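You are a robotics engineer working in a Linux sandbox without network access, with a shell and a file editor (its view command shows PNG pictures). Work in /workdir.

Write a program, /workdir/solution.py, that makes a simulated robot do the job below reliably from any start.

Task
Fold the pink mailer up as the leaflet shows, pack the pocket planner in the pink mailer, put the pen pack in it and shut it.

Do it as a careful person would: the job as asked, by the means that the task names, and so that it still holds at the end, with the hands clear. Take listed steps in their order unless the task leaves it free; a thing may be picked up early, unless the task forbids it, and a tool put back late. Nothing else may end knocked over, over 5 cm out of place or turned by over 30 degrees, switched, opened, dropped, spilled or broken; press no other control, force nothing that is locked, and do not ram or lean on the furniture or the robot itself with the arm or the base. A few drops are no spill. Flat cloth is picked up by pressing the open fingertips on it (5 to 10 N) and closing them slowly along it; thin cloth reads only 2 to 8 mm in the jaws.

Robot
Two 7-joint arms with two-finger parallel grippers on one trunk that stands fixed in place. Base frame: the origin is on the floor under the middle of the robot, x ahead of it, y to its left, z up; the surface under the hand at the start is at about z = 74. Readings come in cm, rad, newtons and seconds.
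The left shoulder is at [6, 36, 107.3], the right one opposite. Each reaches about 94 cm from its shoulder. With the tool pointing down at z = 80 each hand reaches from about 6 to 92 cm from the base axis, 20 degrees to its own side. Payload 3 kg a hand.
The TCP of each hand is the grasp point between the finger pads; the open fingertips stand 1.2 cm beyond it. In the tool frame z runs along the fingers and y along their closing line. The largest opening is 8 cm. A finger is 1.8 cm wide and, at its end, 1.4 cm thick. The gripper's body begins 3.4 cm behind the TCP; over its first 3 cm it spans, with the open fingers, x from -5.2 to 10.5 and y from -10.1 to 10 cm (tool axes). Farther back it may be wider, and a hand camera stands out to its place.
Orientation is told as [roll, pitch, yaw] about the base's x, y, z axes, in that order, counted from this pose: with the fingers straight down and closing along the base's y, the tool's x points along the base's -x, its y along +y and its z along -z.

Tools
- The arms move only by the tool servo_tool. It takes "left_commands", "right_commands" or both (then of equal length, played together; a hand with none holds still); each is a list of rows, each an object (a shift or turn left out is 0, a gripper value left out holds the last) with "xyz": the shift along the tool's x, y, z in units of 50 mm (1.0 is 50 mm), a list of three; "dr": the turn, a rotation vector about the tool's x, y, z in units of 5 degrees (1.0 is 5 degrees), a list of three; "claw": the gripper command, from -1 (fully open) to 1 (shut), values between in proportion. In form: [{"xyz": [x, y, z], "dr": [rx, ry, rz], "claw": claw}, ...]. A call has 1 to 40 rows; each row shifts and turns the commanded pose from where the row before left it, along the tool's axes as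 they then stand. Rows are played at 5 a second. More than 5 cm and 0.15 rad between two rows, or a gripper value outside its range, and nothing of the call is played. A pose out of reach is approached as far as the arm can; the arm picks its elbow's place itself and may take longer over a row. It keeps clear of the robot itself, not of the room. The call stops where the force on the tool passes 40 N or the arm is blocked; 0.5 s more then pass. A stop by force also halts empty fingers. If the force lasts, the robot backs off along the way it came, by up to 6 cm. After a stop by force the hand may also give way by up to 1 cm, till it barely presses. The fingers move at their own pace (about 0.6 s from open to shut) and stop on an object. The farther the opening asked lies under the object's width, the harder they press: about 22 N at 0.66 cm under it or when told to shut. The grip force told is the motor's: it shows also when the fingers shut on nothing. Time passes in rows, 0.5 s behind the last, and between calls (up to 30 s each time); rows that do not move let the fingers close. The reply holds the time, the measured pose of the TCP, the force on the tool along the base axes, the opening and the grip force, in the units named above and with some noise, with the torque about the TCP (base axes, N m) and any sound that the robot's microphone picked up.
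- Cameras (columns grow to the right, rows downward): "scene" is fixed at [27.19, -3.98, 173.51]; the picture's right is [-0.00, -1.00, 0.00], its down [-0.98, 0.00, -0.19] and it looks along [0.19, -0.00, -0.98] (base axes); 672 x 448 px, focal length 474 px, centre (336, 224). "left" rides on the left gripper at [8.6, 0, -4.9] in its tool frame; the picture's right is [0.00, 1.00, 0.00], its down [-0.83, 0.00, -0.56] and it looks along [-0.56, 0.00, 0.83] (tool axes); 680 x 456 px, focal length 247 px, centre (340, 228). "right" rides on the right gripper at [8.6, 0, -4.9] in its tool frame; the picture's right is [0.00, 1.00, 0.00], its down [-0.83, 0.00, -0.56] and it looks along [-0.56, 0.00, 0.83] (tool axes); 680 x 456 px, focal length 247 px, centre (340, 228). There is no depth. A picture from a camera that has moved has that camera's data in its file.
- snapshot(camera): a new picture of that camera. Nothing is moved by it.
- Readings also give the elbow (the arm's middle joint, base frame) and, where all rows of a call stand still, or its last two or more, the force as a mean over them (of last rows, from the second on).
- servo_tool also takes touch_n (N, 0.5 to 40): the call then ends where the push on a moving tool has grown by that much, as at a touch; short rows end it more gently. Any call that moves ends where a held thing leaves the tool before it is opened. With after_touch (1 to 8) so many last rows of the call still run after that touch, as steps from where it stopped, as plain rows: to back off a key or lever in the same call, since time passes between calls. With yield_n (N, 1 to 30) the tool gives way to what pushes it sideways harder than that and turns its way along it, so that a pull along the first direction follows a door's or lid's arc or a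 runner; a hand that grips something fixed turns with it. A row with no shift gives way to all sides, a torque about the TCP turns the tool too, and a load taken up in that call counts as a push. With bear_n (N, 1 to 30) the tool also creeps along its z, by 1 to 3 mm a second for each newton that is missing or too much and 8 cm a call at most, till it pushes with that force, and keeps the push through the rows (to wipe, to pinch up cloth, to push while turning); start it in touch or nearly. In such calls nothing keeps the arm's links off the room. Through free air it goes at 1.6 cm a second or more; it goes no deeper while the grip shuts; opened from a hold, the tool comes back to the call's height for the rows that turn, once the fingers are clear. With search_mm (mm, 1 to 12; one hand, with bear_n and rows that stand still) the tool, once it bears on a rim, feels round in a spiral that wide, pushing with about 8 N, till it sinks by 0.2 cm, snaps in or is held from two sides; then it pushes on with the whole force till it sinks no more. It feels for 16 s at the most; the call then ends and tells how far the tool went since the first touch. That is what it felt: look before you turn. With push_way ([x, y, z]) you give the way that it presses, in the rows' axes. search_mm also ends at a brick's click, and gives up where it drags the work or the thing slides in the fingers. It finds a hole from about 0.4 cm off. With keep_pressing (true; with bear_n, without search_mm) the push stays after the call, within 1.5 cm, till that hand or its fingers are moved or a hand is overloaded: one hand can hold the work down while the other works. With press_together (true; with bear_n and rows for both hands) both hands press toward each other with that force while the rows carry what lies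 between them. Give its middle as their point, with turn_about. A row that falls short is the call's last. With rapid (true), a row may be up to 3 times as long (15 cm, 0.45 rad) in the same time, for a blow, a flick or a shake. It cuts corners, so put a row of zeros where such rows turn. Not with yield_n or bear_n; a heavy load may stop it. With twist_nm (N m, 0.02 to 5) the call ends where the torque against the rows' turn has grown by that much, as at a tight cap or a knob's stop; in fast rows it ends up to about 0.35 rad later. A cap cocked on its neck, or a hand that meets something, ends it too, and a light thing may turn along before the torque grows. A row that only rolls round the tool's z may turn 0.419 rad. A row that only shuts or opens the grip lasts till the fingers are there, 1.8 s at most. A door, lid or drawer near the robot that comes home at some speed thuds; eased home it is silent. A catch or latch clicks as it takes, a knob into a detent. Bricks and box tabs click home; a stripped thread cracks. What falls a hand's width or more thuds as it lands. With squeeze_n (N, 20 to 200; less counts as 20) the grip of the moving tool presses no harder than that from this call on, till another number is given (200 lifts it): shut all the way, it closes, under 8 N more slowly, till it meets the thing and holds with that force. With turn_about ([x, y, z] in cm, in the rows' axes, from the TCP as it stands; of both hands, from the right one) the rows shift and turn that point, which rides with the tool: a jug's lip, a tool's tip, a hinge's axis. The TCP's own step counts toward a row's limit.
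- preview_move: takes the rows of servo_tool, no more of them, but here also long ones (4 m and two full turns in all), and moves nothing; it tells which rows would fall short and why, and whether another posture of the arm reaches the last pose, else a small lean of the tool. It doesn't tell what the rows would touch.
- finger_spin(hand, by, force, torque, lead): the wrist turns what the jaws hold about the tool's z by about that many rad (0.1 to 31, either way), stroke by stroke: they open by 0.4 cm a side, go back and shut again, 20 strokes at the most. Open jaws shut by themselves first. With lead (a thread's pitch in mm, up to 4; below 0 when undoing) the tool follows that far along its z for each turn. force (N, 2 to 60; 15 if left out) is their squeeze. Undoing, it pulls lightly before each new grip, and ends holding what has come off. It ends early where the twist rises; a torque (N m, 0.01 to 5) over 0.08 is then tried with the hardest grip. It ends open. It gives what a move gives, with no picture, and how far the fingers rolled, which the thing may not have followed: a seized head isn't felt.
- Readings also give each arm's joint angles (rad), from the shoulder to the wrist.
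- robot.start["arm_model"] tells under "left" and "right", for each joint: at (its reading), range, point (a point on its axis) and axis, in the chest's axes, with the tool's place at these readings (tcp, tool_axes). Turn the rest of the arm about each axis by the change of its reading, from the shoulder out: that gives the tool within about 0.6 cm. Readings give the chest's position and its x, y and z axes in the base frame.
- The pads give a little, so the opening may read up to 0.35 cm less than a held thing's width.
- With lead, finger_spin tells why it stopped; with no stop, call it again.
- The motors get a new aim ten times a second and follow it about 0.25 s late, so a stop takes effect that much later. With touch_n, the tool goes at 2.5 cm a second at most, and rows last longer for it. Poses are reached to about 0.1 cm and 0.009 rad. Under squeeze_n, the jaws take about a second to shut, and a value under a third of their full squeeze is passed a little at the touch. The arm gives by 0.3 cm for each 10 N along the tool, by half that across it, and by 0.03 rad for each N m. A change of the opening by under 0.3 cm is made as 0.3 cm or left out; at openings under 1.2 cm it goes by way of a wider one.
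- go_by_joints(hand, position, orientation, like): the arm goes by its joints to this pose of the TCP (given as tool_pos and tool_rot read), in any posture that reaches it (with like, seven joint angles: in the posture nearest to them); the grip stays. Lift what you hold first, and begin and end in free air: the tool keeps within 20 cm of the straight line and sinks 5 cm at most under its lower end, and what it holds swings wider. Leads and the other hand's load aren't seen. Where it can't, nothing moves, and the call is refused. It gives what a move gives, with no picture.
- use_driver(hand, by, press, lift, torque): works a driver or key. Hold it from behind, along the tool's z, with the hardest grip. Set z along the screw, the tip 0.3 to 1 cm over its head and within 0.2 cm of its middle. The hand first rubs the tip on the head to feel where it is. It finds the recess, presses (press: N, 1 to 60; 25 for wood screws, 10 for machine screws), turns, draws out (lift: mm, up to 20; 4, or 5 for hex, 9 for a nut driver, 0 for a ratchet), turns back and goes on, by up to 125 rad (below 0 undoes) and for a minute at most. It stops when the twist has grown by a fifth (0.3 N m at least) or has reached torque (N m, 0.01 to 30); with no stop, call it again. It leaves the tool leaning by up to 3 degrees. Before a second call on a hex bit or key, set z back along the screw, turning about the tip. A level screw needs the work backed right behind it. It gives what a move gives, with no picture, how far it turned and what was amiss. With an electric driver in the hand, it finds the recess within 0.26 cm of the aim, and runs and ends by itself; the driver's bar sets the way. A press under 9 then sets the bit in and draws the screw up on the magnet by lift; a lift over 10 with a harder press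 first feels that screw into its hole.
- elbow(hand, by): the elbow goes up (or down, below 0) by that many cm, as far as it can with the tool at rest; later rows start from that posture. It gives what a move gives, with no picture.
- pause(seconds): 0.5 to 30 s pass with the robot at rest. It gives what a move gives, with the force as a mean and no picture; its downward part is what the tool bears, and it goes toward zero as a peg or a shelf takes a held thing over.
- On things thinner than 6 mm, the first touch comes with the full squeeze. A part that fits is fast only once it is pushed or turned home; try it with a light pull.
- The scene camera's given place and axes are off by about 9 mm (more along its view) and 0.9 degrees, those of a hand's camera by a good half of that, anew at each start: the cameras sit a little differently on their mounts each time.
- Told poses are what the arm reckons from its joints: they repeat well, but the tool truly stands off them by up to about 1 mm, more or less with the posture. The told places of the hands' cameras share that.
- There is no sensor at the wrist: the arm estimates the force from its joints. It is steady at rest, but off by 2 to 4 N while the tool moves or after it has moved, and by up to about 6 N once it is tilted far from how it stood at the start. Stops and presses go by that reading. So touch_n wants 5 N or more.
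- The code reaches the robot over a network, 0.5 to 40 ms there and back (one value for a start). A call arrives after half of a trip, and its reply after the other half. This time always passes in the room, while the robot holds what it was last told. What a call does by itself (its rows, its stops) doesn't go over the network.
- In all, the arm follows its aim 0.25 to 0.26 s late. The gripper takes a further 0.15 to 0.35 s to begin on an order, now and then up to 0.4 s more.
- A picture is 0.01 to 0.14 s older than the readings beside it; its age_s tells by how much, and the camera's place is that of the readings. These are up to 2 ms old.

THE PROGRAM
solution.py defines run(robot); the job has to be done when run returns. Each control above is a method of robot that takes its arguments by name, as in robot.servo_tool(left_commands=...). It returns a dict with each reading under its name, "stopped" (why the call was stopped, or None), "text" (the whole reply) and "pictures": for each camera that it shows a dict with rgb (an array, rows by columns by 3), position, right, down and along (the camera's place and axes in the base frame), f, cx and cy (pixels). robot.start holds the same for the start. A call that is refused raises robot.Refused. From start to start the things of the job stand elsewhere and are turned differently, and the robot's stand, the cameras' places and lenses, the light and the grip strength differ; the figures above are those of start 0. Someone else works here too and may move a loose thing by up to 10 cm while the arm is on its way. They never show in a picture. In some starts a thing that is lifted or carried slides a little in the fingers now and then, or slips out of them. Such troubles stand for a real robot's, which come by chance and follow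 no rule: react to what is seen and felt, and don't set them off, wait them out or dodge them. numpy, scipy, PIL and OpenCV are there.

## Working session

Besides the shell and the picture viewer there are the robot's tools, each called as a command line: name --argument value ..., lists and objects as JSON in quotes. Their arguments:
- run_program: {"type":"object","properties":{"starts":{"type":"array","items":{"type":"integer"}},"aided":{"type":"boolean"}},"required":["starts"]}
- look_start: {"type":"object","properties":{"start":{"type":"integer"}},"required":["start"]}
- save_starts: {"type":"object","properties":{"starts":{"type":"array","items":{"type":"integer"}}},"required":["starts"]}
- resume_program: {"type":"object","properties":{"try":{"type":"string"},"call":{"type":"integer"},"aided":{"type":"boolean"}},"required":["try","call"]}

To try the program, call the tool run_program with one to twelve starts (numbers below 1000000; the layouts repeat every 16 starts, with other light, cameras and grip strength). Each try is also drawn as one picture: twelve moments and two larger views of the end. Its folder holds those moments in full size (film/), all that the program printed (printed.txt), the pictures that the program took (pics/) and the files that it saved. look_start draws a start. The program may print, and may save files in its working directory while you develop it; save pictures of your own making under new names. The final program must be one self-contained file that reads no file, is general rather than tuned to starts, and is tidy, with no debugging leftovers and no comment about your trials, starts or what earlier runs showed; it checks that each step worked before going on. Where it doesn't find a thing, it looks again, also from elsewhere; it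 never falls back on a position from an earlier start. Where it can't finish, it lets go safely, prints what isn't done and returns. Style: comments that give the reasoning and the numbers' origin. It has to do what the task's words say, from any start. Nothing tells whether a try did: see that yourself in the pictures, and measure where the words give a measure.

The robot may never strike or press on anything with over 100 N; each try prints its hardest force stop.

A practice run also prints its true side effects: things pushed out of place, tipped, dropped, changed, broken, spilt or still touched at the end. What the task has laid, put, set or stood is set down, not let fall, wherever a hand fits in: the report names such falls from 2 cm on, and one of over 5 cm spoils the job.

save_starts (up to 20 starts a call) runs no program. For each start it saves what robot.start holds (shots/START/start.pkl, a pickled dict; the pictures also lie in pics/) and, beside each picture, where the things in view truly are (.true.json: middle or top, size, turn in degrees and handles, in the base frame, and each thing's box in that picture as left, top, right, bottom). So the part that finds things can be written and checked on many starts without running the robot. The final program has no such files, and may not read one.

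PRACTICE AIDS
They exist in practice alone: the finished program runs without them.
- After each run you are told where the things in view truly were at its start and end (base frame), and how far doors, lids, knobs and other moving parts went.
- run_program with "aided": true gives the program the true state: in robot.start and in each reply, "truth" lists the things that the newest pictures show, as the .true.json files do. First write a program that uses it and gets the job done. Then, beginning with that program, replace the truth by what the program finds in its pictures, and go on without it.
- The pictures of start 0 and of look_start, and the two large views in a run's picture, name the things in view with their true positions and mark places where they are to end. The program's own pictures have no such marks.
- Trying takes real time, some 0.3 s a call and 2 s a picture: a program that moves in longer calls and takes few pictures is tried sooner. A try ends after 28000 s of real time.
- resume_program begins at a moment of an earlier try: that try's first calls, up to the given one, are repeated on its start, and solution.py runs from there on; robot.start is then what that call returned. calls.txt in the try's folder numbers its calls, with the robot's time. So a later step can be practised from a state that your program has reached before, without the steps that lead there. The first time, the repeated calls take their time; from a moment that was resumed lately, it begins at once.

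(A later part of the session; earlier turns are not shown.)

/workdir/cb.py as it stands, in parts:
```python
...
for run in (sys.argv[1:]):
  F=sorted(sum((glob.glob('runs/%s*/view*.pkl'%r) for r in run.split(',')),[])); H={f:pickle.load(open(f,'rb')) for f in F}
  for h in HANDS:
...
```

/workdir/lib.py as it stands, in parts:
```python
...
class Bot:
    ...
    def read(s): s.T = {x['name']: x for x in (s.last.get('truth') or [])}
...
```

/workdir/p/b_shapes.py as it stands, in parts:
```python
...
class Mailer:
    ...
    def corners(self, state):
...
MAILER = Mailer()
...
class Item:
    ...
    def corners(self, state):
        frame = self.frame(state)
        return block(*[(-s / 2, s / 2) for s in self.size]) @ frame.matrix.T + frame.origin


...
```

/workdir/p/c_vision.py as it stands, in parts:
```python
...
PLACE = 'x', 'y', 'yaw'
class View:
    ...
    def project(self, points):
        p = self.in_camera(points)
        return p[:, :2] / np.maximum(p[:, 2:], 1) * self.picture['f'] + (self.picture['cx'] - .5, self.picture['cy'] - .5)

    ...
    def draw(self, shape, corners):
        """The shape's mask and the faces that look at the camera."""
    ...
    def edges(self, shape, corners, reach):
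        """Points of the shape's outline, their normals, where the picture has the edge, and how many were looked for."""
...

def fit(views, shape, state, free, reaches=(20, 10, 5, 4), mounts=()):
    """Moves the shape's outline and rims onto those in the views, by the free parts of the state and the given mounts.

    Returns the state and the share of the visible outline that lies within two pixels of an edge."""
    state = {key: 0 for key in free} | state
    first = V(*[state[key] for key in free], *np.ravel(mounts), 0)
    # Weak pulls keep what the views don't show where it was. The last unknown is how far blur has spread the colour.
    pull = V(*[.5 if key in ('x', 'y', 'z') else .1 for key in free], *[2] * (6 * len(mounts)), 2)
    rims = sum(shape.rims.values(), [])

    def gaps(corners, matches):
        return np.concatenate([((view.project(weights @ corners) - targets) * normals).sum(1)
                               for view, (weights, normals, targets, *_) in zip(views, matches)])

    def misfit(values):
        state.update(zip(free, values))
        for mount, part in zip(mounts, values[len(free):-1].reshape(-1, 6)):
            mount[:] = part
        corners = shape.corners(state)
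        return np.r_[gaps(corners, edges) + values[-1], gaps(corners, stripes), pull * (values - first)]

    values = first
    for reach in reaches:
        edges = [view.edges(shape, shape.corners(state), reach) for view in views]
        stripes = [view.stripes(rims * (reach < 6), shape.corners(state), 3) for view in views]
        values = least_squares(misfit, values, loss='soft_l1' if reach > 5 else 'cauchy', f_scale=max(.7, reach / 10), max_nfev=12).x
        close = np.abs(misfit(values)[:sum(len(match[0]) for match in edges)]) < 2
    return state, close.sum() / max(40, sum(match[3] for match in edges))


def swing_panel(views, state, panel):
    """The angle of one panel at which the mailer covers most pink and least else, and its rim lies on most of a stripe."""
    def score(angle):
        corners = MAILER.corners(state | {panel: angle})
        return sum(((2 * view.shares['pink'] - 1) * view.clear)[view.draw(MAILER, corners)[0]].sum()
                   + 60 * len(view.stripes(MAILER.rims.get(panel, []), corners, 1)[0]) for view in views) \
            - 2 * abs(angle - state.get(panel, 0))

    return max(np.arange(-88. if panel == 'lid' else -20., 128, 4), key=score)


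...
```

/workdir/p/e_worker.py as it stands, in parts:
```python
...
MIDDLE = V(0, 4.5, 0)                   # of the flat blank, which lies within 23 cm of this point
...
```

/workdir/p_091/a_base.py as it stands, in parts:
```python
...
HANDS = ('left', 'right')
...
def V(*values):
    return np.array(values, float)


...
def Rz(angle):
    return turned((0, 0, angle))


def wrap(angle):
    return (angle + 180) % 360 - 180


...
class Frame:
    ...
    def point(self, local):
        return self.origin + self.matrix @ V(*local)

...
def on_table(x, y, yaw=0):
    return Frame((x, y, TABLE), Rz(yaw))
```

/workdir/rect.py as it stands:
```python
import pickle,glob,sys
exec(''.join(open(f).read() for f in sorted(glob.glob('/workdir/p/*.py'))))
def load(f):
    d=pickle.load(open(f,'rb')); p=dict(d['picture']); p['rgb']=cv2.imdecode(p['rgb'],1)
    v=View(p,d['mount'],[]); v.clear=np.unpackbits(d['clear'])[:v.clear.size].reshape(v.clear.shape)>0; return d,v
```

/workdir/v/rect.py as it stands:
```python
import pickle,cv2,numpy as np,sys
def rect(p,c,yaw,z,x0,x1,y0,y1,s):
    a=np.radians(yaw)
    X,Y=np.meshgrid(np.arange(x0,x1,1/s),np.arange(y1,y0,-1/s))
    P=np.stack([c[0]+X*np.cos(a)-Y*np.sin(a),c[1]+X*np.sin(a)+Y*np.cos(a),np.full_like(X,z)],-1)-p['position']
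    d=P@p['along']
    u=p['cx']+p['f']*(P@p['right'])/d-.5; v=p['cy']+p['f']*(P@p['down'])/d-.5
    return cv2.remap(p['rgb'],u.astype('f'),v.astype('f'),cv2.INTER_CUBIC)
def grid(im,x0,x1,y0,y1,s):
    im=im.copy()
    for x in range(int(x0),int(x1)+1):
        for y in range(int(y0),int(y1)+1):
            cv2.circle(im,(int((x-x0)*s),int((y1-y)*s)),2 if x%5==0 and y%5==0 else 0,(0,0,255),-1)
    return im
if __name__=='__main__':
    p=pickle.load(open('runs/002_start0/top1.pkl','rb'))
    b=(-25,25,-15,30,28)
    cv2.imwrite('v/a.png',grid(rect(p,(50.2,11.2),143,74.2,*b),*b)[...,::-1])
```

run_program --starts '[1,3,4,6,9,10]' --aided true

```text
start 1: the program ran to its end; ended at 51 s after 42 calls; force stops 0; side effects: none; picture: runs/096_start1/film.png
truly, at the start (base frame, cm): pink mailer middle [54.0, 7.7, 74.1], turned 6.0 degrees; pocket planner middle [54.4, -24.8, 75.2], turned -108.0 degrees; pink mailer inside top [54.0, 8.1, 74.3], turned 6.0 degrees; pen pack middle [63.6, -28.1, 75.2], turned -113.0 degrees; pink mailer back wall middle [53.1, 16.1, 74.1], turned to -0.0 degrees (shut 90.0, open 0.0); pink mailer lid middle [52.2, 24.2, 74.1], turned to -0.0 degrees (shut 90.0, open 0.0); pink mailer left back ear middle [42.3, 14.7, 74.1], turned to 0.0 degrees (shut 90.0, open 0.0); pink mailer right back ear middle [63.9, 17.1, 74.1], turned to 0.0 degrees (shut 90.0, open 0.0); pink mailer left lid wing middle [42.4, 23.2, 74.1], turned to 0.0 degrees (shut 90.0, open 0.0); pink mailer right lid wing middle [62.0, 25.3, 74.1], turned to 0.0 degrees (shut 90.0, open 0.0); pink mailer left outer wall middle [42.3, 6.4, 74.1], turned to -0.0 degrees (shut 90.0, open 0.0); pink mailer tuck flap middle [51.3, 32.0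, 74.1], turned to -0.0 degrees (shut 90.0, open 0.0); pink mailer right outer wall middle [65.8, 9.1, 74.1], turned to -0.0 degrees (shut 90.0, open 0.0); pink mailer left wall top middle [39.0, 6.1, 74.1], turned to 0.0 degrees (shut 90.0, open 0.0); pink mailer front wall middle [54.9, -0.5, 74.1], turned to 0.0 degrees (shut 90.0, open 0.0); pink mailer right wall top middle [69.0, 9.4, 74.1], turned to 0.0 degrees (shut 90.0, open 0.0)
truly, at the end (base frame, cm): pink mailer middle [54.0, 7.7, 74.1], turned 6.0 degrees; pocket planner middle [54.4, -24.8, 75.2], turned -108.0 degrees; pink mailer inside top [54.0, 8.1, 74.3], turned 6.0 degrees; pen pack middle [63.6, -28.1, 75.2], turned -113.0 degrees; order tray middle [58.9, -26.4, 74.5], turned -110.0 degrees; pink mailer tuck flap middle [51.3, 32.0, 74.1], turned to -0.0 degrees (shut 90.0, open 0.0); pink mailer lid middle [52.2, 24.2, 74.1], turned to -0.0 degrees (shut 90.0, open 0.0); pink mailer left lid wing middle [42.4, 23.2, 74.1], turned to 0.0 degrees (shut 90.0, open 0.0); pink mailer right lid wing middle [62.0, 25.3, 74.1], turned to 0.0 degrees (shut 90.0, open 0.0); pink mailer left front ear middle [44.1, -1.6, 74.1], turned to -0.0 degrees (shut 90.0, open 0.0); pink mailer back wall middle [53.1, 16.1, 74.1], turned to -0.0 degrees (shut 90.0, open 0.0); pink mailer front wall middle [54.9, -0.5, 74.1], turned to 0.0 degrees (shut 90.0, open 0.0); pink mailer left back ear middle [42.3, 14.7, 74.1], turned to 0.0 degrees (shut 90.0, open 0.0)
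truly, parts that move: pink mailer back wall turns from 90 (shut) to 0 (open) degrees: -0 at the start, -0 to -0 on the way, -0 at the end; pink mailer lid turns from 90 (shut) to 0 (open) degrees: -0 at the start, -0 to -0 on the way, -0 at the end; pink mailer left back ear turns from 90 (shut) to 0 (open) degrees: 0 at the start, 0 to 0 on the way, 0 at the end; pink mailer right back ear turns from 90 (shut) to 0 (open) degrees: 0 at the start, 0 to 0 on the way, 0 at the end; pink mailer left lid wing turns from 90 (shut) to 0 (open) degrees: 0 at the start, 0 to 0 on the way, 0 at the end; pink mailer right lid wing turns from 90 (shut) to 0 (open) degrees: 0 at the start, 0 to 0 on the way, 0 at the end; pink mailer left outer wall turns from 90 (shut) to 0 (open) degrees: -0 at the start, -0 to -0 on the way, -0 at the end; pink mailer tuck flap turns from 90 (shut) to 0 (open) degrees: -0 at the start, -0 to -0 on the way, -0 at the end
finding the things #1-42  depth 93.0 18.0 [0. 0. 0. 0. 0. 0.] [0. 0. 0. 0. 0. 0.]

start 3: the program ran to its end; ended at 55 s after 43 calls; force stops 0; side effects: none; picture: runs/096_start3/film.png
truly, at the start (base frame, cm): pink mailer middle [60.9, 18.0, 74.1], turned 40.0 degrees; pocket planner middle [55.7, -27.4, 75.2], turned -76.0 degrees; pink mailer inside top [60.7, 18.4, 74.3], turned 40.0 degrees; pen pack middle [65.3, -25.4, 75.2], turned -81.0 degrees; pink mailer lid middle [50.4, 30.8, 74.1], turned to -0.0 degrees (shut 90.0, open 0.0); pink mailer right lid wing middle [58.0, 37.1, 74.1], turned to 0.0 degrees (shut 90.0, open 0.0); order tray middle [60.4, -26.4, 74.5], turned -78.0 degrees; pink mailer back wall middle [55.6, 24.5, 74.1], turned to -0.0 degrees (shut 90.0, open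 0.0); pink mailer right back ear middle [64.1, 31.3, 74.1], turned to 0.0 degrees (shut 90.0, open 0.0); pink mailer tuck flap middle [45.4, 36.8, 74.1], turned to -0.0 degrees (shut 90.0, open 0.0); pink mailer right outer wall middle [70.0, 25.6, 74.1], turned to -0.0 degrees (shut 90.0, open 0.0); pink mailer left lid wing middle [42.8, 24.6, 74.1], turned to 0.0 degrees (shut 90.0, open 0.0); pink mailer right wall top middle [72.6, 27.6, 74.1], turned to 0.0 degrees (shut 90.0, open 0.0); pink mailer left back ear middle [47.3, 17.5, 74.1], turned to 0.0 degrees (shut 90.0, open 0.0); pink mailer right inner wall middle [75.0, 29.7, 74.1], turned to 0.0 degrees (shut 90.0, open 0.0); pink mailer left outer wall middle [51.8, 10.5, 74.1], turned to -0.0 degrees (shut 90.0, open 0.0)
truly, at the end (base frame, cm): pink mailer middle [60.9, 18.0, 74.1], turned 40.0 degrees; pocket planner middle [55.7, -27.4, 75.2], turned -76.0 degrees; pink mailer inside top [60.7, 18.4, 74.3], turned 40.0 degrees; pen pack middle [65.3, -25.4, 75.2], turned -81.0 degrees; pink mailer tuck flap middle [45.4, 36.8, 74.1], turned to -0.0 degrees (shut 90.0, open 0.0); order tray middle [60.4, -26.4, 74.5], turned -78.0 degrees; pink mailer right lid wing middle [58.0, 37.1, 74.1], turned to 0.0 degrees (shut 90.0, open 0.0); pink mailer lid middle [50.4, 30.8, 74.1], turned to -0.0 degrees (shut 90.0, open 0.0); pink mailer left lid wing middle [42.8, 24.6, 74.1], turned to 0.0 degrees (shut 90.0, open 0.0); pink mailer back wall middle [55.6, 24.5, 74.1], turned to -0.0 degrees (shut 90.0, open 0.0); pink mailer right back ear middle [64.1, 31.3, 74.1], turned to 0.0 degrees (shut 90.0, open 0.0); pink mailer left back ear middle [47.3, 17.5, 74.1], turned to 0.0 degrees (shut 90.0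, open 0.0); pink mailer right outer wall middle [70.0, 25.6, 74.1], turned to -0.0 degrees (shut 90.0, open 0.0)
truly, parts that move: pink mailer lid turns from 90 (shut) to 0 (open) degrees: -0 at the start, -0 to -0 on the way, -0 at the end; pink mailer right lid wing turns from 90 (shut) to 0 (open) degrees: 0 at the start, 0 to 0 on the way, 0 at the end; pink mailer back wall turns from 90 (shut) to 0 (open) degrees: -0 at the start, -0 to -0 on the way, -0 at the end; pink mailer right back ear turns from 90 (shut) to 0 (open) degrees: 0 at the start, 0 to 0 on the way, 0 at the end; pink mailer tuck flap turns from 90 (shut) to 0 (open) degrees: -0 at the start, -0 to -0 on the way, -0 at the end; pink mailer right outer wall turns from 90 (shut) to 0 (open) degrees: -0 at the start, -0 to -0 on the way, -0 at the end; pink mailer left lid wing turns from 90 (shut) to 0 (open) degrees: 0 at the start, 0 to 0 on the way, 0 at the end; pink mailer right wall top turns from 90 (shut) to 0 (open) degrees: 0 at the start, 0 to 0 on the way, 0 at the end
finding the things #1-43  depth 91.0 18.0 [0. 0. 0. 0. 0. 0.] [0. 0. 0. 0. 0. 0.]

start 4: the program ran to its end; ended at 52 s after 42 calls; force stops 0; side effects: none; picture: runs/096_start4/film.png
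truly, at the start (base frame, cm): pink mailer middle [53.8, 14.5, 74.1], turned -131.0 degrees; pocket planner middle [44.9, -30.8, 75.2], turned -99.0 degrees; pink mailer inside top [54.1, 14.2, 74.3], turned -131.0 degrees; pen pack middle [54.5, -32.6, 75.2], turned -104.0 degrees; order tray middle [49.6, -31.6, 74.5], turned -101.0 degrees; pink mailer left outer wall middle [61.6, 23.3, 74.1], turned to -0.0 degrees (shut 90.0, open 0.0); pink mailer left wall top middle [63.8, 25.8, 74.1], turned to 0.0 degrees (shut 90.0, open 0.0); pink mailer left front ear middle [54.8, 28.0, 74.1], turned to -0.0 degrees (shut 90.0, open 0.0); pink mailer left inner wall middle [65.9, 28.2, 74.1], turned to 0.0 degrees (shut 90.0, open 0.0); pink mailer left back ear middle [67.2, 17.2, 74.1], turned to 0.0 degrees (shut 90.0, open 0.0); pink mailer right lid wing middle [59.7, -3.9, 74.1], turned to 0.0 degrees (shut 90.0, open 0.0); pink mailer front wall middle [47.6, 20.0, 74.1], turned to 0.0 degrees (shut 90.0, open 0.0); pink mailer right back ear middle [52.8, 0.9, 74.1], turned to 0.0 degrees (shut 90.0, open 0.0); pink mailer back wall middle [60.1, 8.9, 74.1], turned to -0.0 degrees (shut 90.0, open 0.0); pink mailer right inner wall middle [41.7, 0.7, 74.1], turned to 0.0 degrees (shut 90.0, open 0.0); pink mailer left lid wing middle [72.8, 10.9, 74.1], turned to 0.0 degrees (shut 90.0, open 0.0)
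truly, at the end (base frame, cm): pink mailer middle [53.8, 14.5, 74.1], turned -131.0 degrees; pocket planner middle [44.9, -30.8, 75.2], turned -99.0 degrees; pink mailer inside top [54.1, 14.2, 74.3], turned -131.0 degrees; pen pack middle [54.5, -32.6, 75.2], turned -104.0 degrees; order tray middle [49.6, -31.6, 74.5], turned -101.0 degrees; pink mailer left front ear middle [54.8, 28.0, 74.1], turned to -0.0 degrees (shut 90.0, open 0.0); pink mailer front wall middle [47.6, 20.0, 74.1], turned to 0.0 degrees (shut 90.0, open 0.0); pink mailer left inner wall middle [65.9, 28.2, 74.1], turned to 0.0 degrees (shut 90.0, open 0.0); pink mailer left wall top middle [63.8, 25.8, 74.1], turned to 0.0 degrees (shut 90.0, open 0.0); pink mailer left outer wall middle [61.6, 23.3, 74.1], turned to -0.0 degrees (shut 90.0, open 0.0); pink mailer right lid wing middle [59.7, -3.9, 74.1], turned to 0.0 degrees (shut 90.0, open 0.0); pink mailer right inner wall middle [41.7, 0.7, 74.1], turned to 0.0 degrees (shut 90.0, open 0.0); pink mailer right back ear middle [52.8, 0.9, 74.1], turned to 0.0 degrees (shut 90.0, open 0.0)
truly, parts that move: pink mailer left outer wall turns from 90 (shut) to 0 (open) degrees: -0 at the start, -0 to -0 on the way, -0 at the end; pink mailer left wall top turns from 90 (shut) to 0 (open) degrees: 0 at the start, 0 to 0 on the way, 0 at the end; pink mailer left front ear turns from 90 (shut) to 0 (open) degrees: -0 at the start, -0 to -0 on the way, -0 at the end; pink mailer left inner wall turns from 90 (shut) to 0 (open) degrees: 0 at the start, 0 to 0 on the way, 0 at the end; pink mailer left back ear turns from 90 (shut) to 0 (open) degrees: 0 at the start, 0 to 0 on the way, 0 at the end; pink mailer right lid wing turns from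 90 (shut) to 0 (open) degrees: 0 at the start, 0 to 0 on the way, 0 at the end; pink mailer front wall turns from 90 (shut) to 0 (open) degrees: 0 at the start, 0 to 0 on the way, 0 at the end; pink mailer right back ear turns from 90 (shut) to 0 (open) degrees: 0 at the start, 0 to 0 on the way, 0 at the end
finding the things #1-42  depth 85.0 18.0 [0. 0. 0. 0. 0. 0.] [0. 0. 0. 0. 0. 0.]

start 6: the program ran to its end; ended at 52 s after 43 calls; force stops 0; side effects: none; picture: runs/096_start6/film.png
truly, at the start (base frame, cm): pink mailer middle [53.4, 13.2, 74.1], turned -13.0 degrees; pocket planner middle [44.6, -28.0, 75.2], turned -99.0 degrees; pink mailer inside top [53.5, 13.6, 74.3], turned -13.0 degrees; pen pack middle [54.2, -29.9, 75.2], turned -104.0 degrees; pink mailer lid middle [57.1, 29.3, 74.1], turned to -0.0 degrees (shut 90.0, open 0.0); order tray middle [49.3, -28.9, 74.5], turned -101.0 degrees; pink mailer back wall middle [55.3, 21.4, 74.1], turned to -0.0 degrees (shut 90.0, open 0.0); pink mailer right lid wing middle [66.8, 27.1, 74.1], turned to 0.0 degrees (shut 90.0, open 0.0); pink mailer right back ear middle [65.8, 18.7, 74.1], turned to 0.0 degrees (shut 90.0, open 0.0); pink mailer tuck flap middle [58.9, 36.9, 74.1], turned to -0.0 degrees (shut 90.0, open 0.0); pink mailer left lid wing middle [47.6, 31.6, 74.1], turned to 0.0 degrees (shut 90.0, open 0.0); pink mailer left back ear middle [44.7, 23.7, 74.1], turned to 0.0 degrees (shut 90.0, open 0.0); pink mailer right outer wall middle [64.9, 10.5, 74.1], turned to -0.0 degrees (shut 90.0, open 0.0); pink mailer right wall top middle [68.1, 9.8, 74.1], turned to 0.0 degrees (shut 90.0, open 0.0); pink mailer right inner wall middle [71.2, 9.1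, 74.1], turned to 0.0 degrees (shut 90.0, open 0.0); pink mailer left outer wall middle [41.9, 15.9, 74.1], turned to -0.0 degrees (shut 90.0, open 0.0)
truly, at the end (base frame, cm): pink mailer middle [53.4, 13.2, 74.1], turned -13.0 degrees; pocket planner middle [44.6, -28.0, 75.2], turned -99.0 degrees; pink mailer inside top [53.5, 13.6, 74.3], turned -13.0 degrees; pen pack middle [54.2, -29.9, 75.2], turned -104.0 degrees; order tray middle [49.3, -28.9, 74.5], turned -101.0 degrees; pink mailer left lid wing middle [47.6, 31.6, 74.1], turned to 0.0 degrees (shut 90.0, open 0.0); pink mailer tuck flap middle [58.9, 36.9, 74.1], turned to -0.0 degrees (shut 90.0, open 0.0); pink mailer lid middle [57.1, 29.3, 74.1], turned to -0.0 degrees (shut 90.0, open 0.0); pink mailer left back ear middle [44.7, 23.7, 74.1], turned to 0.0 degrees (shut 90.0, open 0.0); pink mailer back wall middle [55.3, 21.4, 74.1], turned to -0.0 degrees (shut 90.0, open 0.0); pink mailer right lid wing middle [66.8, 27.1, 74.1], turned to 0.0 degrees (shut 90.0, open 0.0); pink mailer left wall top middle [38.7, 16.7, 74.1], turned to 0.0 degrees (shut 90.0, open 0.0); pink mailer left inner wall middle [35.5, 17.4, 74.1], turned to 0.0 degrees (shut 90.0, open 0.0); pink mailer left outer wall middle [41.9, 15.9, 74.1], turned to -0.0 degrees (shut 90.0, open 0.0)
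truly, parts that move: pink mailer lid turns from 90 (shut) to 0 (open) degrees: -0 at the start, -0 to -0 on the way, -0 at the end; pink mailer back wall turns from 90 (shut) to 0 (open) degrees: -0 at the start, -0 to -0 on the way, -0 at the end; pink mailer right lid wing turns from 90 (shut) to 0 (open) degrees: 0 at the start, 0 to 0 on the way, 0 at the end; pink mailer right back ear turns from 90 (shut) to 0 (open) degrees: 0 at the start, 0 to 0 on the way, 0 at the end; pink mailer tuck flap turns from 90 (shut) to 0 (open) degrees: -0 at the start, -0 to -0 on the way, -0 at the end; pink mailer left lid wing turns from 90 (shut) to 0 (open) degrees: 0 at the start, 0 to 0 on the way, 0 at the end; pink mailer left back ear turns from 90 (shut) to 0 (open) degrees: 0 at the start, 0 to 0 on the way, 0 at the end; pink mailer right outer wall turns from 90 (shut) to 0 (open) degrees: -0 at the start, -0 to -0 on the way, -0 at the end
finding the things #1-43  depth 79.5 18.0 [0. 0. 0. 0. 0. 0.] [0. 0. 0. 0. 0. 0.]

start 9: the program ran to its end; ended at 54 s after 43 calls; force stops 0; side effects: none; picture: runs/096_start9/film.png
truly, at the start (base frame, cm): pink mailer middle [53.9, 13.7, 74.1], turned -27.0 degrees; pocket planner middle [58.6, -18.9, 75.2], turned -111.0 degrees; pink mailer inside top [54.1, 14.1, 74.3], turned -27.0 degrees; pen pack middle [67.6, -22.6, 75.2], turned -116.0 degrees; order tray middle [63.0, -20.7, 74.5], turned -113.0 degrees; pink mailer left back ear middle [47.9, 26.0, 74.1], turned to 0.0 degrees (shut 90.0, open 0.0); pink mailer left outer wall middle [43.4, 19.1, 74.1], turned to -0.0 degrees (shut 90.0, open 0.0); pink mailer back wall middle [57.7, 21.2, 74.1], turned to -0.0 degrees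 (shut 90.0, open 0.0); pink mailer left wall top middle [40.4, 20.5, 74.1], turned to -0.0 degrees (shut 90.0, open 0.0); pink mailer left inner wall middle [37.5, 22.0, 74.1], turned to -0.0 degrees (shut 90.0, open 0.0); pink mailer left front ear middle [40.5, 11.3, 74.1], turned to -0.0 degrees (shut 90.0, open 0.0); pink mailer left lid wing middle [52.6, 33.0, 74.1], turned to 0.0 degrees (shut 90.0, open 0.0); pink mailer front wall middle [50.1, 6.3, 74.1], turned to 0.0 degrees (shut 90.0, open 0.0); pink mailer lid middle [61.4, 28.5, 74.1], turned to -0.0 degrees (shut 90.0, open 0.0); pink mailer right back ear middle [67.3, 16.1, 74.1], turned to 0.0 degrees (shut 90.0, open 0.0); pink mailer right outer wall middle [64.4, 8.4, 74.1], turned to -0.0 degrees (shut 90.0, open 0.0)
truly, at the end (base frame, cm): pink mailer middle [53.9, 13.7, 74.1], turned -27.0 degrees; pocket planner middle [58.6, -18.9, 75.2], turned -111.0 degrees; pink mailer inside top [54.1, 14.1, 74.3], turned -27.0 degrees; pen pack middle [67.6, -22.6, 75.2], turned -116.0 degrees; order tray middle [63.0, -20.7, 74.5], turned -113.0 degrees; pink mailer left back ear middle [47.9, 26.0, 74.1], turned to 0.0 degrees (shut 90.0, open 0.0); pink mailer tuck flap middle [64.9, 35.4, 74.1], turned to -0.0 degrees (shut 90.0, open 0.0); pink mailer lid middle [61.4, 28.5, 74.1], turned to -0.0 degrees (shut 90.0, open 0.0); pink mailer left inner wall middle [37.5, 22.0, 74.1], turned to -0.0 degrees (shut 90.0, open 0.0); pink mailer left wall top middle [40.4, 20.5, 74.1], turned to -0.0 degrees (shut 90.0, open 0.0); pink mailer left outer wall middle [43.4, 19.1, 74.1], turned to -0.0 degrees (shut 90.0, open 0.0); pink mailer back wall middle [57.7, 21.2, 74.1], turned to -0.0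 degrees (shut 90.0, open 0.0)
truly, parts that move: pink mailer left back ear turns from 90 (shut) to 0 (open) degrees: 0 at the start, 0 to 0 on the way, 0 at the end; pink mailer left outer wall turns from 90 (shut) to 0 (open) degrees: -0 at the start, -0 to -0 on the way, -0 at the end; pink mailer back wall turns from 90 (shut) to 0 (open) degrees: -0 at the start, -0 to -0 on the way, -0 at the end; pink mailer left wall top turns from 90 (shut) to 0 (open) degrees: -0 at the start, -0 to -0 on the way, -0 at the end; pink mailer left inner wall turns from 90 (shut) to 0 (open) degrees: -0 at the start, -0 to -0 on the way, -0 at the end; pink mailer left front ear turns from 90 (shut) to 0 (open) degrees: -0 at the start, -0 to -0 on the way, -0 at the end; pink mailer left lid wing turns from 90 (shut) to 0 (open) degrees: 0 at the start, 0 to 0 on the way, 0 at the end; pink mailer front wall turns from 90 (shut) to 0 (open) degrees: 0 at the start, 0 to 0 on the way, 0 at the end
finding the things #1-43  depth 93.5 18.0 [0. 0. 0. 0. 0. 0.] [0. 0. 0. 0. 0. 0.]

start 10: the program ran to its end; ended at 53 s after 42 calls; force stops 0; side effects: none; picture: runs/096_start10/film.png
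truly, at the start (base frame, cm): pink mailer middle [65.7, 7.9, 74.1], turned -154.0 degrees; pocket planner middle [62.0, -34.5, 75.2], turned -61.0 degrees; pink mailer inside top [65.9, 7.5, 74.3], turned -154.0 degrees; pen pack middle [70.8, -30.0, 75.2], turned -66.0 degrees; pink mailer right front ear middle [52.3, 10.6, 74.1], turned to -0.0 degrees (shut 90.0, open 0.0); pink mailer right outer wall middle [55.1, 2.8, 74.1], turned to -0.0 degrees (shut 90.0, open 0.0); pink mailer right wall top middle [52.1, 1.4, 74.1], turned to 0.0 degrees (shut 90.0, open 0.0); pink mailer front wall middle [62.1, 15.4, 74.1], turned to 0.0 degrees (shut 90.0, open 0.0); pink mailer right inner wall middle [49.2, 0.0, 74.1], turned to 0.0 degrees (shut 90.0, open 0.0); pink mailer right back ear middle [59.5, -4.2, 74.1], turned to 0.0 degrees (shut 90.0, open 0.0); pink mailer back wall middle [69.3, 0.4, 74.1], turned to -0.0 degrees (shut 90.0, open 0.0); order tray middle [66.3, -32.3, 74.5], turned -63.0 degrees; pink mailer left front ear middle [71.9, 20.0, 74.1], turned to -0.0 degrees (shut 90.0, open 0.0); pink mailer left outer wall middle [76.3, 13.0, 74.1], turned to -0.0 degrees (shut 90.0, open 0.0); pink mailer right lid wing middle [64.0, -11.3, 74.1], turned to 0.0 degrees (shut 90.0, open 0.0); pink mailer lid middle [72.9, -7.0, 74.1], turned to -0.0 degrees (shut 90.0, open 0.0)
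truly, at the end (base frame, cm): pink mailer middle [65.7, 7.9, 74.1], turned -154.0 degrees; pocket planner middle [62.0, -34.5, 75.2], turned -61.0 degrees; pink mailer inside top [65.9, 7.5, 74.3], turned -154.0 degrees; pen pack middle [70.8, -30.0, 75.2], turned -66.0 degrees; order tray middle [66.3, -32.3, 74.5], turned -63.0 degrees; pink mailer right lid wing middle [64.0, -11.3, 74.1], turned to 0.0 degrees (shut 90.0, open 0.0); pink mailer right back ear middle [59.5, -4.2, 74.1], turned to 0.0 degrees (shut 90.0, open 0.0); pink mailer right inner wall middle [49.2, 0.0, 74.1], turned to 0.0 degrees (shut 90.0, open 0.0); pink mailer right wall top middle [52.1, 1.4, 74.1], turned to 0.0 degrees (shut 90.0, open 0.0)
truly, parts that move: pink mailer right front ear turns from 90 (shut) to 0 (open) degrees: -0 at the start, -0 to -0 on the way, -0 at the end; pink mailer right outer wall turns from 90 (shut) to 0 (open) degrees: -0 at the start, -0 to -0 on the way, -0 at the end; pink mailer right wall top turns from 90 (shut) to 0 (open) degrees: 0 at the start, 0 to 0 on the way, 0 at the end; pink mailer front wall turns from 90 (shut) to 0 (open) degrees: 0 at the start, 0 to 0 on the way, 0 at the end; pink mailer right inner wall turns from 90 (shut) to 0 (open) degrees: 0 at the start, 0 to 0 on the way, 0 at the end; pink mailer right back ear turns from 90 (shut) to 0 (open) degrees: 0 at the start, 0 to 0 on the way, 0 at the end; pink mailer back wall turns from 90 (shut) to 0 (open) degrees: -0 at the start, -0 to -0 on the way, -0 at the end; pink mailer left front ear turns from 90 (shut) to 0 (open) degrees: -0 at the start, -0 to -0 on the way, -0 at the end
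finding the things #1-42  depth 98.5 18.0 [0. 0. 0. 0. 0. 0.] [0. 0. 0. 0. 0. 0.]
```

```bash
cd /workdir; cat > cb2.py <<'E'
exec(open('rect.py').read())
np.set_printoptions(precision=2,suppress=True,linewidth=200)
src=open('p/c_vision.py').read(); src=src[src.index('def fit('):src.index('def swing_panel')]
def true_state(d):
    T=d['T']; t=d['truth']; A=[];B=[]
    for n,x in T.items():
        if n.startswith('pink mailer ') and 'axis' in x:
            c=V(*x['centre'][:2]); l=(Rz(-t['yaw'])@V(*(c-(t['x'],t['y'])),0))[:2]; A.append((n,l))
    A=dict(A); num=den=0
    for n,l in A.items():
        if 'left' in n and n.replace('left','right') in A: r=A[n.replace('left','right')]-l; num+=r[0]*r[1]; den+=r[0]**2
        elif 'left' not in n and 'right' not in n: num+=-l[0]*l[1]; den+=l[1]**2
    return t|{'yaw':t['yaw']+np.degrees(num/den)}
R={}
for r in sorted(glob.glob('runs/096*')):
    L=[load(f) for f in sorted(glob.glob(r+'/view*.pkl'))][-18:]; t=true_state(L[-1][0]); R[r]=(L,t)
for sub,joint,P in (((0,3,4),0,2),((0,3,4),1,6),((1,2,3,4),0,2),((1,2,3,4),1,6),((1,2,5,7),1,6),((1,2,3,4,5,7),1,6),(range(9),1,6),((1,2,3,4,5,7),1,15)):
    exec(src.replace('*[2] * (6','*[%g] * (6'%P)); E=[];ag=[]
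    for r,(L,t) in R.items():
        M={h:np.zeros(6) for h in HANDS}
        for d,v in L: v.mount=M[d['hand']]
        G=[[L[k+9*j][1] for k in sub] for j in (0,1)]
        for vs,ms in ([(G[0]+G[1],list(M.values()))] if joint else zip(G,[[m] for m in M.values()])):
            s,a=fit(vs,MAILER,L[0][0]['prior'],PLACE,(20,10,5,4,4),ms); ag.append(a)
            c=lambda s:on_table(s['x'],s['y'],s['yaw']).point(MIDDLE)[:2]
            E.append([*(c(s)-c(t)),wrap(s['yaw']-t['yaw'])])
    E=np.array(E); print(sub,joint,P,'rms',np.sqrt((E**2).mean(0)),'yaw',E[:,2],'min ag %.2f'%min(ag),flush=True)
E
python cb2.py
```

```text
(0, 3, 4) 0 2 rms [0.12 0.13 0.62] yaw [-0.61  0.33 -0.07  0.11  0.43 -1.4  -1.15  0.57  0.15  0.12 -0.45 -0.28] min ag 0.70
(0, 3, 4) 1 6 rms [0.08 0.07 1.22] yaw [-2.29 -0.59  0.36  1.75 -0.   -0.41] min ag 0.83
(1, 2, 3, 4) 0 2 rms [0.1  0.09 0.12] yaw [-0.23 -0.01 -0.05  0.12 -0.03 -0.06 -0.12  0.16 -0.22 -0.07 -0.06  0.04] min ag 0.60
(1, 2, 3, 4) 1 6 rms [0.07 0.06 0.09] yaw [-0.1   0.02  0.02  0.06 -0.17 -0.06] min ag 0.78
(1, 2, 5, 7) 1 6 rms [0.76 0.24 0.08] yaw [-0.1   0.03 -0.07 -0.01 -0.12  0.05] min ag 0.76
(1, 2, 3, 4, 5, 7) 1 6 rms [0.07 0.06 0.07] yaw [-0.11 -0.   -0.03  0.03 -0.11  0.02] min ag 0.76
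range(0, 9) 1 6 rms [0.07 0.06 0.05] yaw [-0.09 -0.03 -0.06 -0.01 -0.05  0.03] min ag 0.81
(1, 2, 3, 4, 5, 7) 1 15 rms [0.07 0.06 0.06] yaw [-0.11 -0.   -0.03  0.03 -0.1   0.02] min ag 0.76
```

```bash
cd /workdir; cat > cb3.py <<'E'
exec(open('cb2.py').read().split('for sub,joint')[0])
exec(src.replace('*[2] * (6','*[6] * (6'))
W=[]
for r,(L,t) in R.items():
    M={h:np.zeros(6) for h in HANDS}
    for d,v in L: v.mount=M[d['hand']]
    s,a=fit([v for d,v in L],MAILER,L[0][0]['prior'],PLACE,(20,10,5,4,4),list(M.values())); C=MAILER.corners(s); o=[]
    for d,v in L:
        m=v.edges(MAILER,C,4); g=((m[2]-v.project(m[0]@C))*m[1]).sum(1); o.append('%.2f/%.2f/%.1f'%(len(g)/m[3],(np.abs(g-np.median(g))<2).sum()/m[3],np.median(g))); W.append(((np.abs(g-np.median(g))<2).sum()/m[3],v,C))
    print(r[9:],'%.2f'%a,*o[:3],'|',*o[9:14])
W.sort(key=lambda w:w[0]); ims=[]
for a,v,C in (W[0],W[4]):
    m=v.edges(MAILER,C,4); im=v.picture['rgb'].copy()
    for p in m[2]: cv2.circle(im,tuple(np.round(p).astype(int)),1,(0,255,0),-1)
    ims.append(np.vstack([im,np.repeat((v.shares['pink']*255).astype(np.uint8)[...,None],3,2)]))
cv2.imwrite('v/a.png',np.hstack(ims)[...,::-1])
E
python cb3.py
```

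```text
start1 0.93 0.98/0.96/1.2 0.95/0.93/1.2 0.99/0.97/1.2 | 0.98/0.97/1.1 0.99/0.96/0.8 0.99/0.98/1.2 0.98/0.83/0.8 0.99/0.95/1.5
start10 0.96 0.99/0.97/1.0 0.99/0.98/1.1 0.99/0.95/1.0 | 1.00/1.00/1.2 0.99/0.98/0.9 0.99/0.98/1.1 0.99/0.95/1.2 0.99/0.93/1.1
start3 0.92 1.00/0.99/1.3 0.99/0.99/1.1 0.98/0.96/1.2 | 0.99/0.99/0.9 0.99/0.99/0.9 0.98/0.92/0.8 0.87/0.86/2.2 1.00/0.85/0.8
start4 0.94 0.99/0.96/1.3 0.98/0.96/1.3 0.98/0.94/1.1 | 0.99/0.98/1.2 0.98/0.97/0.9 0.98/0.97/1.3 0.69/0.64/1.8 0.99/0.92/1.0
start6 0.81 0.99/0.97/1.2 0.99/0.95/1.1 1.00/0.98/1.1 | 0.98/0.94/0.9 0.56/0.55/1.0 0.75/0.72/1.2 0.49/0.49/1.2 0.64/0.63/1.4
start9 0.95 0.98/0.91/1.3 0.99/0.96/1.5 0.99/0.96/1.3 | 0.99/0.96/1.1 0.99/0.96/1.1 0.99/0.98/1.2 0.99/0.97/1.6 1.00/0.98/1.3
```

View /workdir/v/a.png

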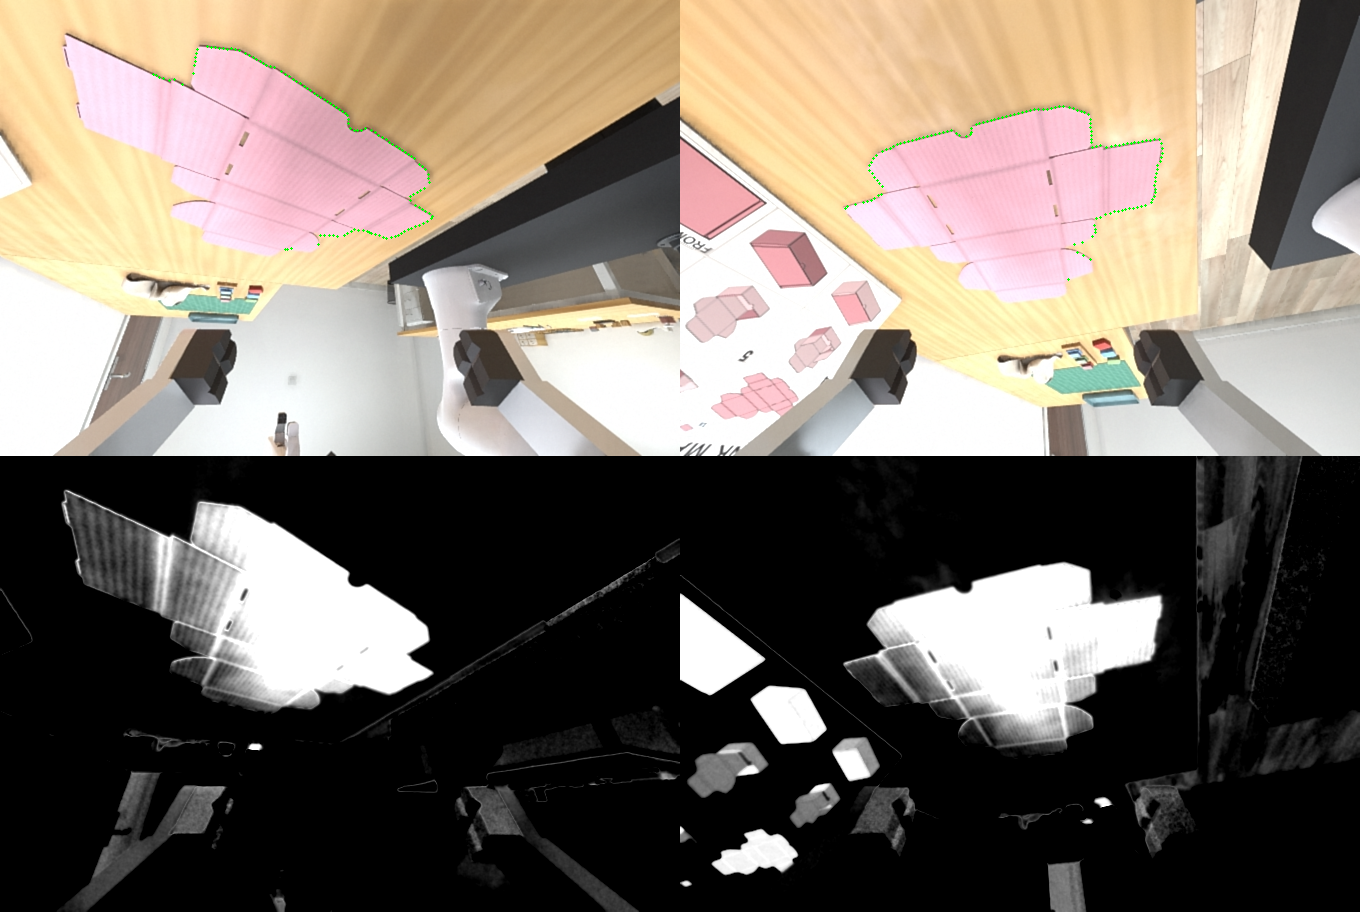

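```bash
cd /workdir; cat > cb4.py <<'E'
exec(open('rect.py').read())
np.set_printoptions(precision=2,suppress=True,linewidth=200)
for r in sorted(glob.glob('runs/096*'))+['runs/091_start13','runs/079_start0']:
  S={}
  for f in sorted(glob.glob(r+'/view*.pkl')):
    d,v=load(f)
    if not d['truth']: continue
    rgb=cv2.GaussianBlur(v.picture['rgb'].astype(np.float32),(0,0),.7); L=np.log(rgb+6); u,w=L[...,0]-L[...,1],L[...,2]-L[...,1]
    tb=(u>.1)&(w<-.25); t2=tb&(rgb[...,0]<245)
    if t2.sum()<5000: continue
    m=v.draw(MAILER,MAILER.corners(d['prior']|d['truth']))[0]; ins=ndimage.binary_erosion(m,iterations=6)&v.clear; out=~ndimage.binary_dilation(m,iterations=8)
    du,dv=.21-np.median(u[t2]),-.36-np.median(w[t2]); c=rgb[...,0]>245
    s=S.setdefault(d['hand'],{k:[] for k in ('off','in','inc','outc')}); s['off'].append([du,dv,(tb&c).sum()/tb.sum()])
    X=np.stack([u+du,w+dv,rgb[...,1],rgb[...,2]],-1); s['in'].append(X[ins&~c][::20]); s['inc'].append(X[ins&c][::5]); s['outc'].append(X[out&c&(w+dv>-.15)&(rgb[...,1]<240)][::5])
  for h,s in S.items():
    o=np.array(s['off']); P=lambda k,i: np.percentile(np.vstack(s[k])[:,i],(3,50,97)) if len(np.vstack(s[k]))>50 else ''
    print(r[5:],h[0],'off',o.min(0),o.max(0),'\n    in u',P('in',0),'v',P('in',1),'| clip',len(np.vstack(s['inc'])),'u',P('inc',0),'v',P('inc',1),'G',P('inc',2),'| out',len(np.vstack(s['outc'])),'u',P('outc',0),'v',P('outc',1))
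E
python cb4.py
```

```text
096_start1 l off [-0.03  0.03  0.  ] [-0.02  0.04  0.32] 
    in u [0.27 0.28 0.29] v [0.05 0.06 0.07] | clip 7083 u [0.25 0.27 0.28] v [0.06 0.07 0.08] G [178.74 182.4  191.96] | out 1831 u [0.02 0.03 0.05] v [-0.08 -0.03 -0.02]
096_start1 r off [ 0.01 -0.01  0.  ] [0.02 0.01 0.36] 
    in u [0.27 0.3  0.31] v [0.01 0.03 0.05] | clip 4613 u [0.24 0.27 0.28] v [0.03 0.04 0.06] G [186.82 191.51 201.22] | out 450 u [0.04 0.05 0.07] v [-0.14 -0.08 -0.06]
096_start10 l off [-0.04  0.02  0.  ] [-0.02  0.05  0.  ] 
    in u [0.26 0.28 0.31] v [0.06 0.08 0.1 ] | clip 0 u  v  G  | out 0 u  v 
096_start10 r off [-0.02 -0.01  0.  ] [-0.01  0.03  0.02] 
    in u [0.28 0.29 0.31] v [0.03 0.05 0.07] | clip 0 u  v  G  | out 236 u [0.02 0.05 0.07] v [-0.12 -0.09 -0.05]
096_start3 l off [ 0.03 -0.01  0.  ] [0.04 0.   0.01] 
    in u [0.26 0.28 0.3 ] v [0.04 0.06 0.07] | clip 0 u  v  G  | out 1 u  v 
096_start3 r off [ 0.01 -0.02  0.01] [0.03 0.04 0.4 ] 
    in u [0.25 0.28 0.31] v [0.   0.04 0.09] | clip 11186 u [0.21 0.26 0.28] v [0.03 0.05 0.08] G [188.95 196.12 209.8 ] | out 2041 u [0.05 0.07 0.31] v [-0.14 -0.12 -0.  ]
096_start4 l off [-0.02  0.    0.  ] [-0.01  0.02  0.01] 
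    in u [0.26 0.28 0.29] v [0.06 0.08 0.09] | clip 2 u  v  G  | out 17 u  v 
096_start4 r off [ 0.02 -0.04  0.  ] [ 0.03 -0.01  0.29] 
    in u [0.27 0.29 0.3 ] v [0.04 0.05 0.08] | clip 13112 u [0.19 0.27 0.29] v [0.05 0.06 0.08] G [188.1  195.17 213.71] | out 1048 u [0.05 0.08 0.47] v [-0.15 -0.14 -0.02]
096_start6 l off [-0.03 -0.    0.  ] [-0.02  0.01  0.2 ] 
    in u [0.26 0.27 0.29] v [0.05 0.06 0.07] | clip 18655 u [0.24 0.26 0.27] v [0.06 0.07 0.08] G [181.3  186.12 194.82] | out 6426 u [0.01 0.02 0.25] v [-0.05 -0.03  0.07]
096_start6 r off [ 0.01 -0.06  0.1 ] [ 0.02 -0.    0.56] 
    in u [0.26 0.28 0.3 ] v [0.02 0.06 0.08] | clip 57194 u [0.1  0.22 0.29] v [0.02 0.07 0.08] G [186.67 205.1  231.94] | out 2379 u [0.04 0.27 0.38] v [-0.14 -0.02  0.06]
096_start9 l off [ 0.04 -0.05  0.  ] [ 0.04 -0.03  0.04] 
    in u [0.26 0.28 0.29] v [0.04 0.05 0.06] | clip 369 u [0.27 0.28 0.28] v [0.04 0.05 0.05] G [192.23 194.15 196.72] | out 3 u  v 
096_start9 r off [ 0.04 -0.04  0.  ] [0.06 0.01 0.16] 
    in u [0.26 0.28 0.31] v [0.01 0.03 0.07] | clip 5302 u [0.24 0.26 0.28] v [0.02 0.04 0.07] G [193.95 198.22 204.84] | out 167 u [0.09 0.25 0.28] v [-0.12  0.06  0.08]
091_start13 r off [-0.06 -0.03  0.  ] [-0.04  0.03  0.21] 
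    in u [0.24 0.38 0.53] v [-0.09  0.02  0.08] | clip 4 u  v  G  | out 19344 u [-0.01  0.01  0.04] v [-0.1  -0.06 -0.02]
091_start13 l off [-0.07 -0.01  0.  ] [-0.06  0.03  0.62] 
    in u [0.21 0.36 0.45] v [-0.06  0.06  0.09] | clip 5699 u [0.11 0.24 0.29] v [0.06 0.07 0.08] G [171.66 186.25 210.99] | out 11171 u [-0.03 -0.    0.03] v [-0.04 -0.01  0.02]
079_start0 l off [-0.04 -0.04  0.  ] [-0.01  0.01  0.  ] 
    in u [0.26 0.29 0.42] v [-0.03  0.08  0.11] | clip 0 u  v  G  | out 0 u  v 
079_start0 r off [-0.   -0.06  0.  ] [ 0.04 -0.03  0.02] 
    in u [0.27 0.32 0.47] v [-0.04  0.05  0.08] | clip 0 u  v  G  | out 38 u  v 
```

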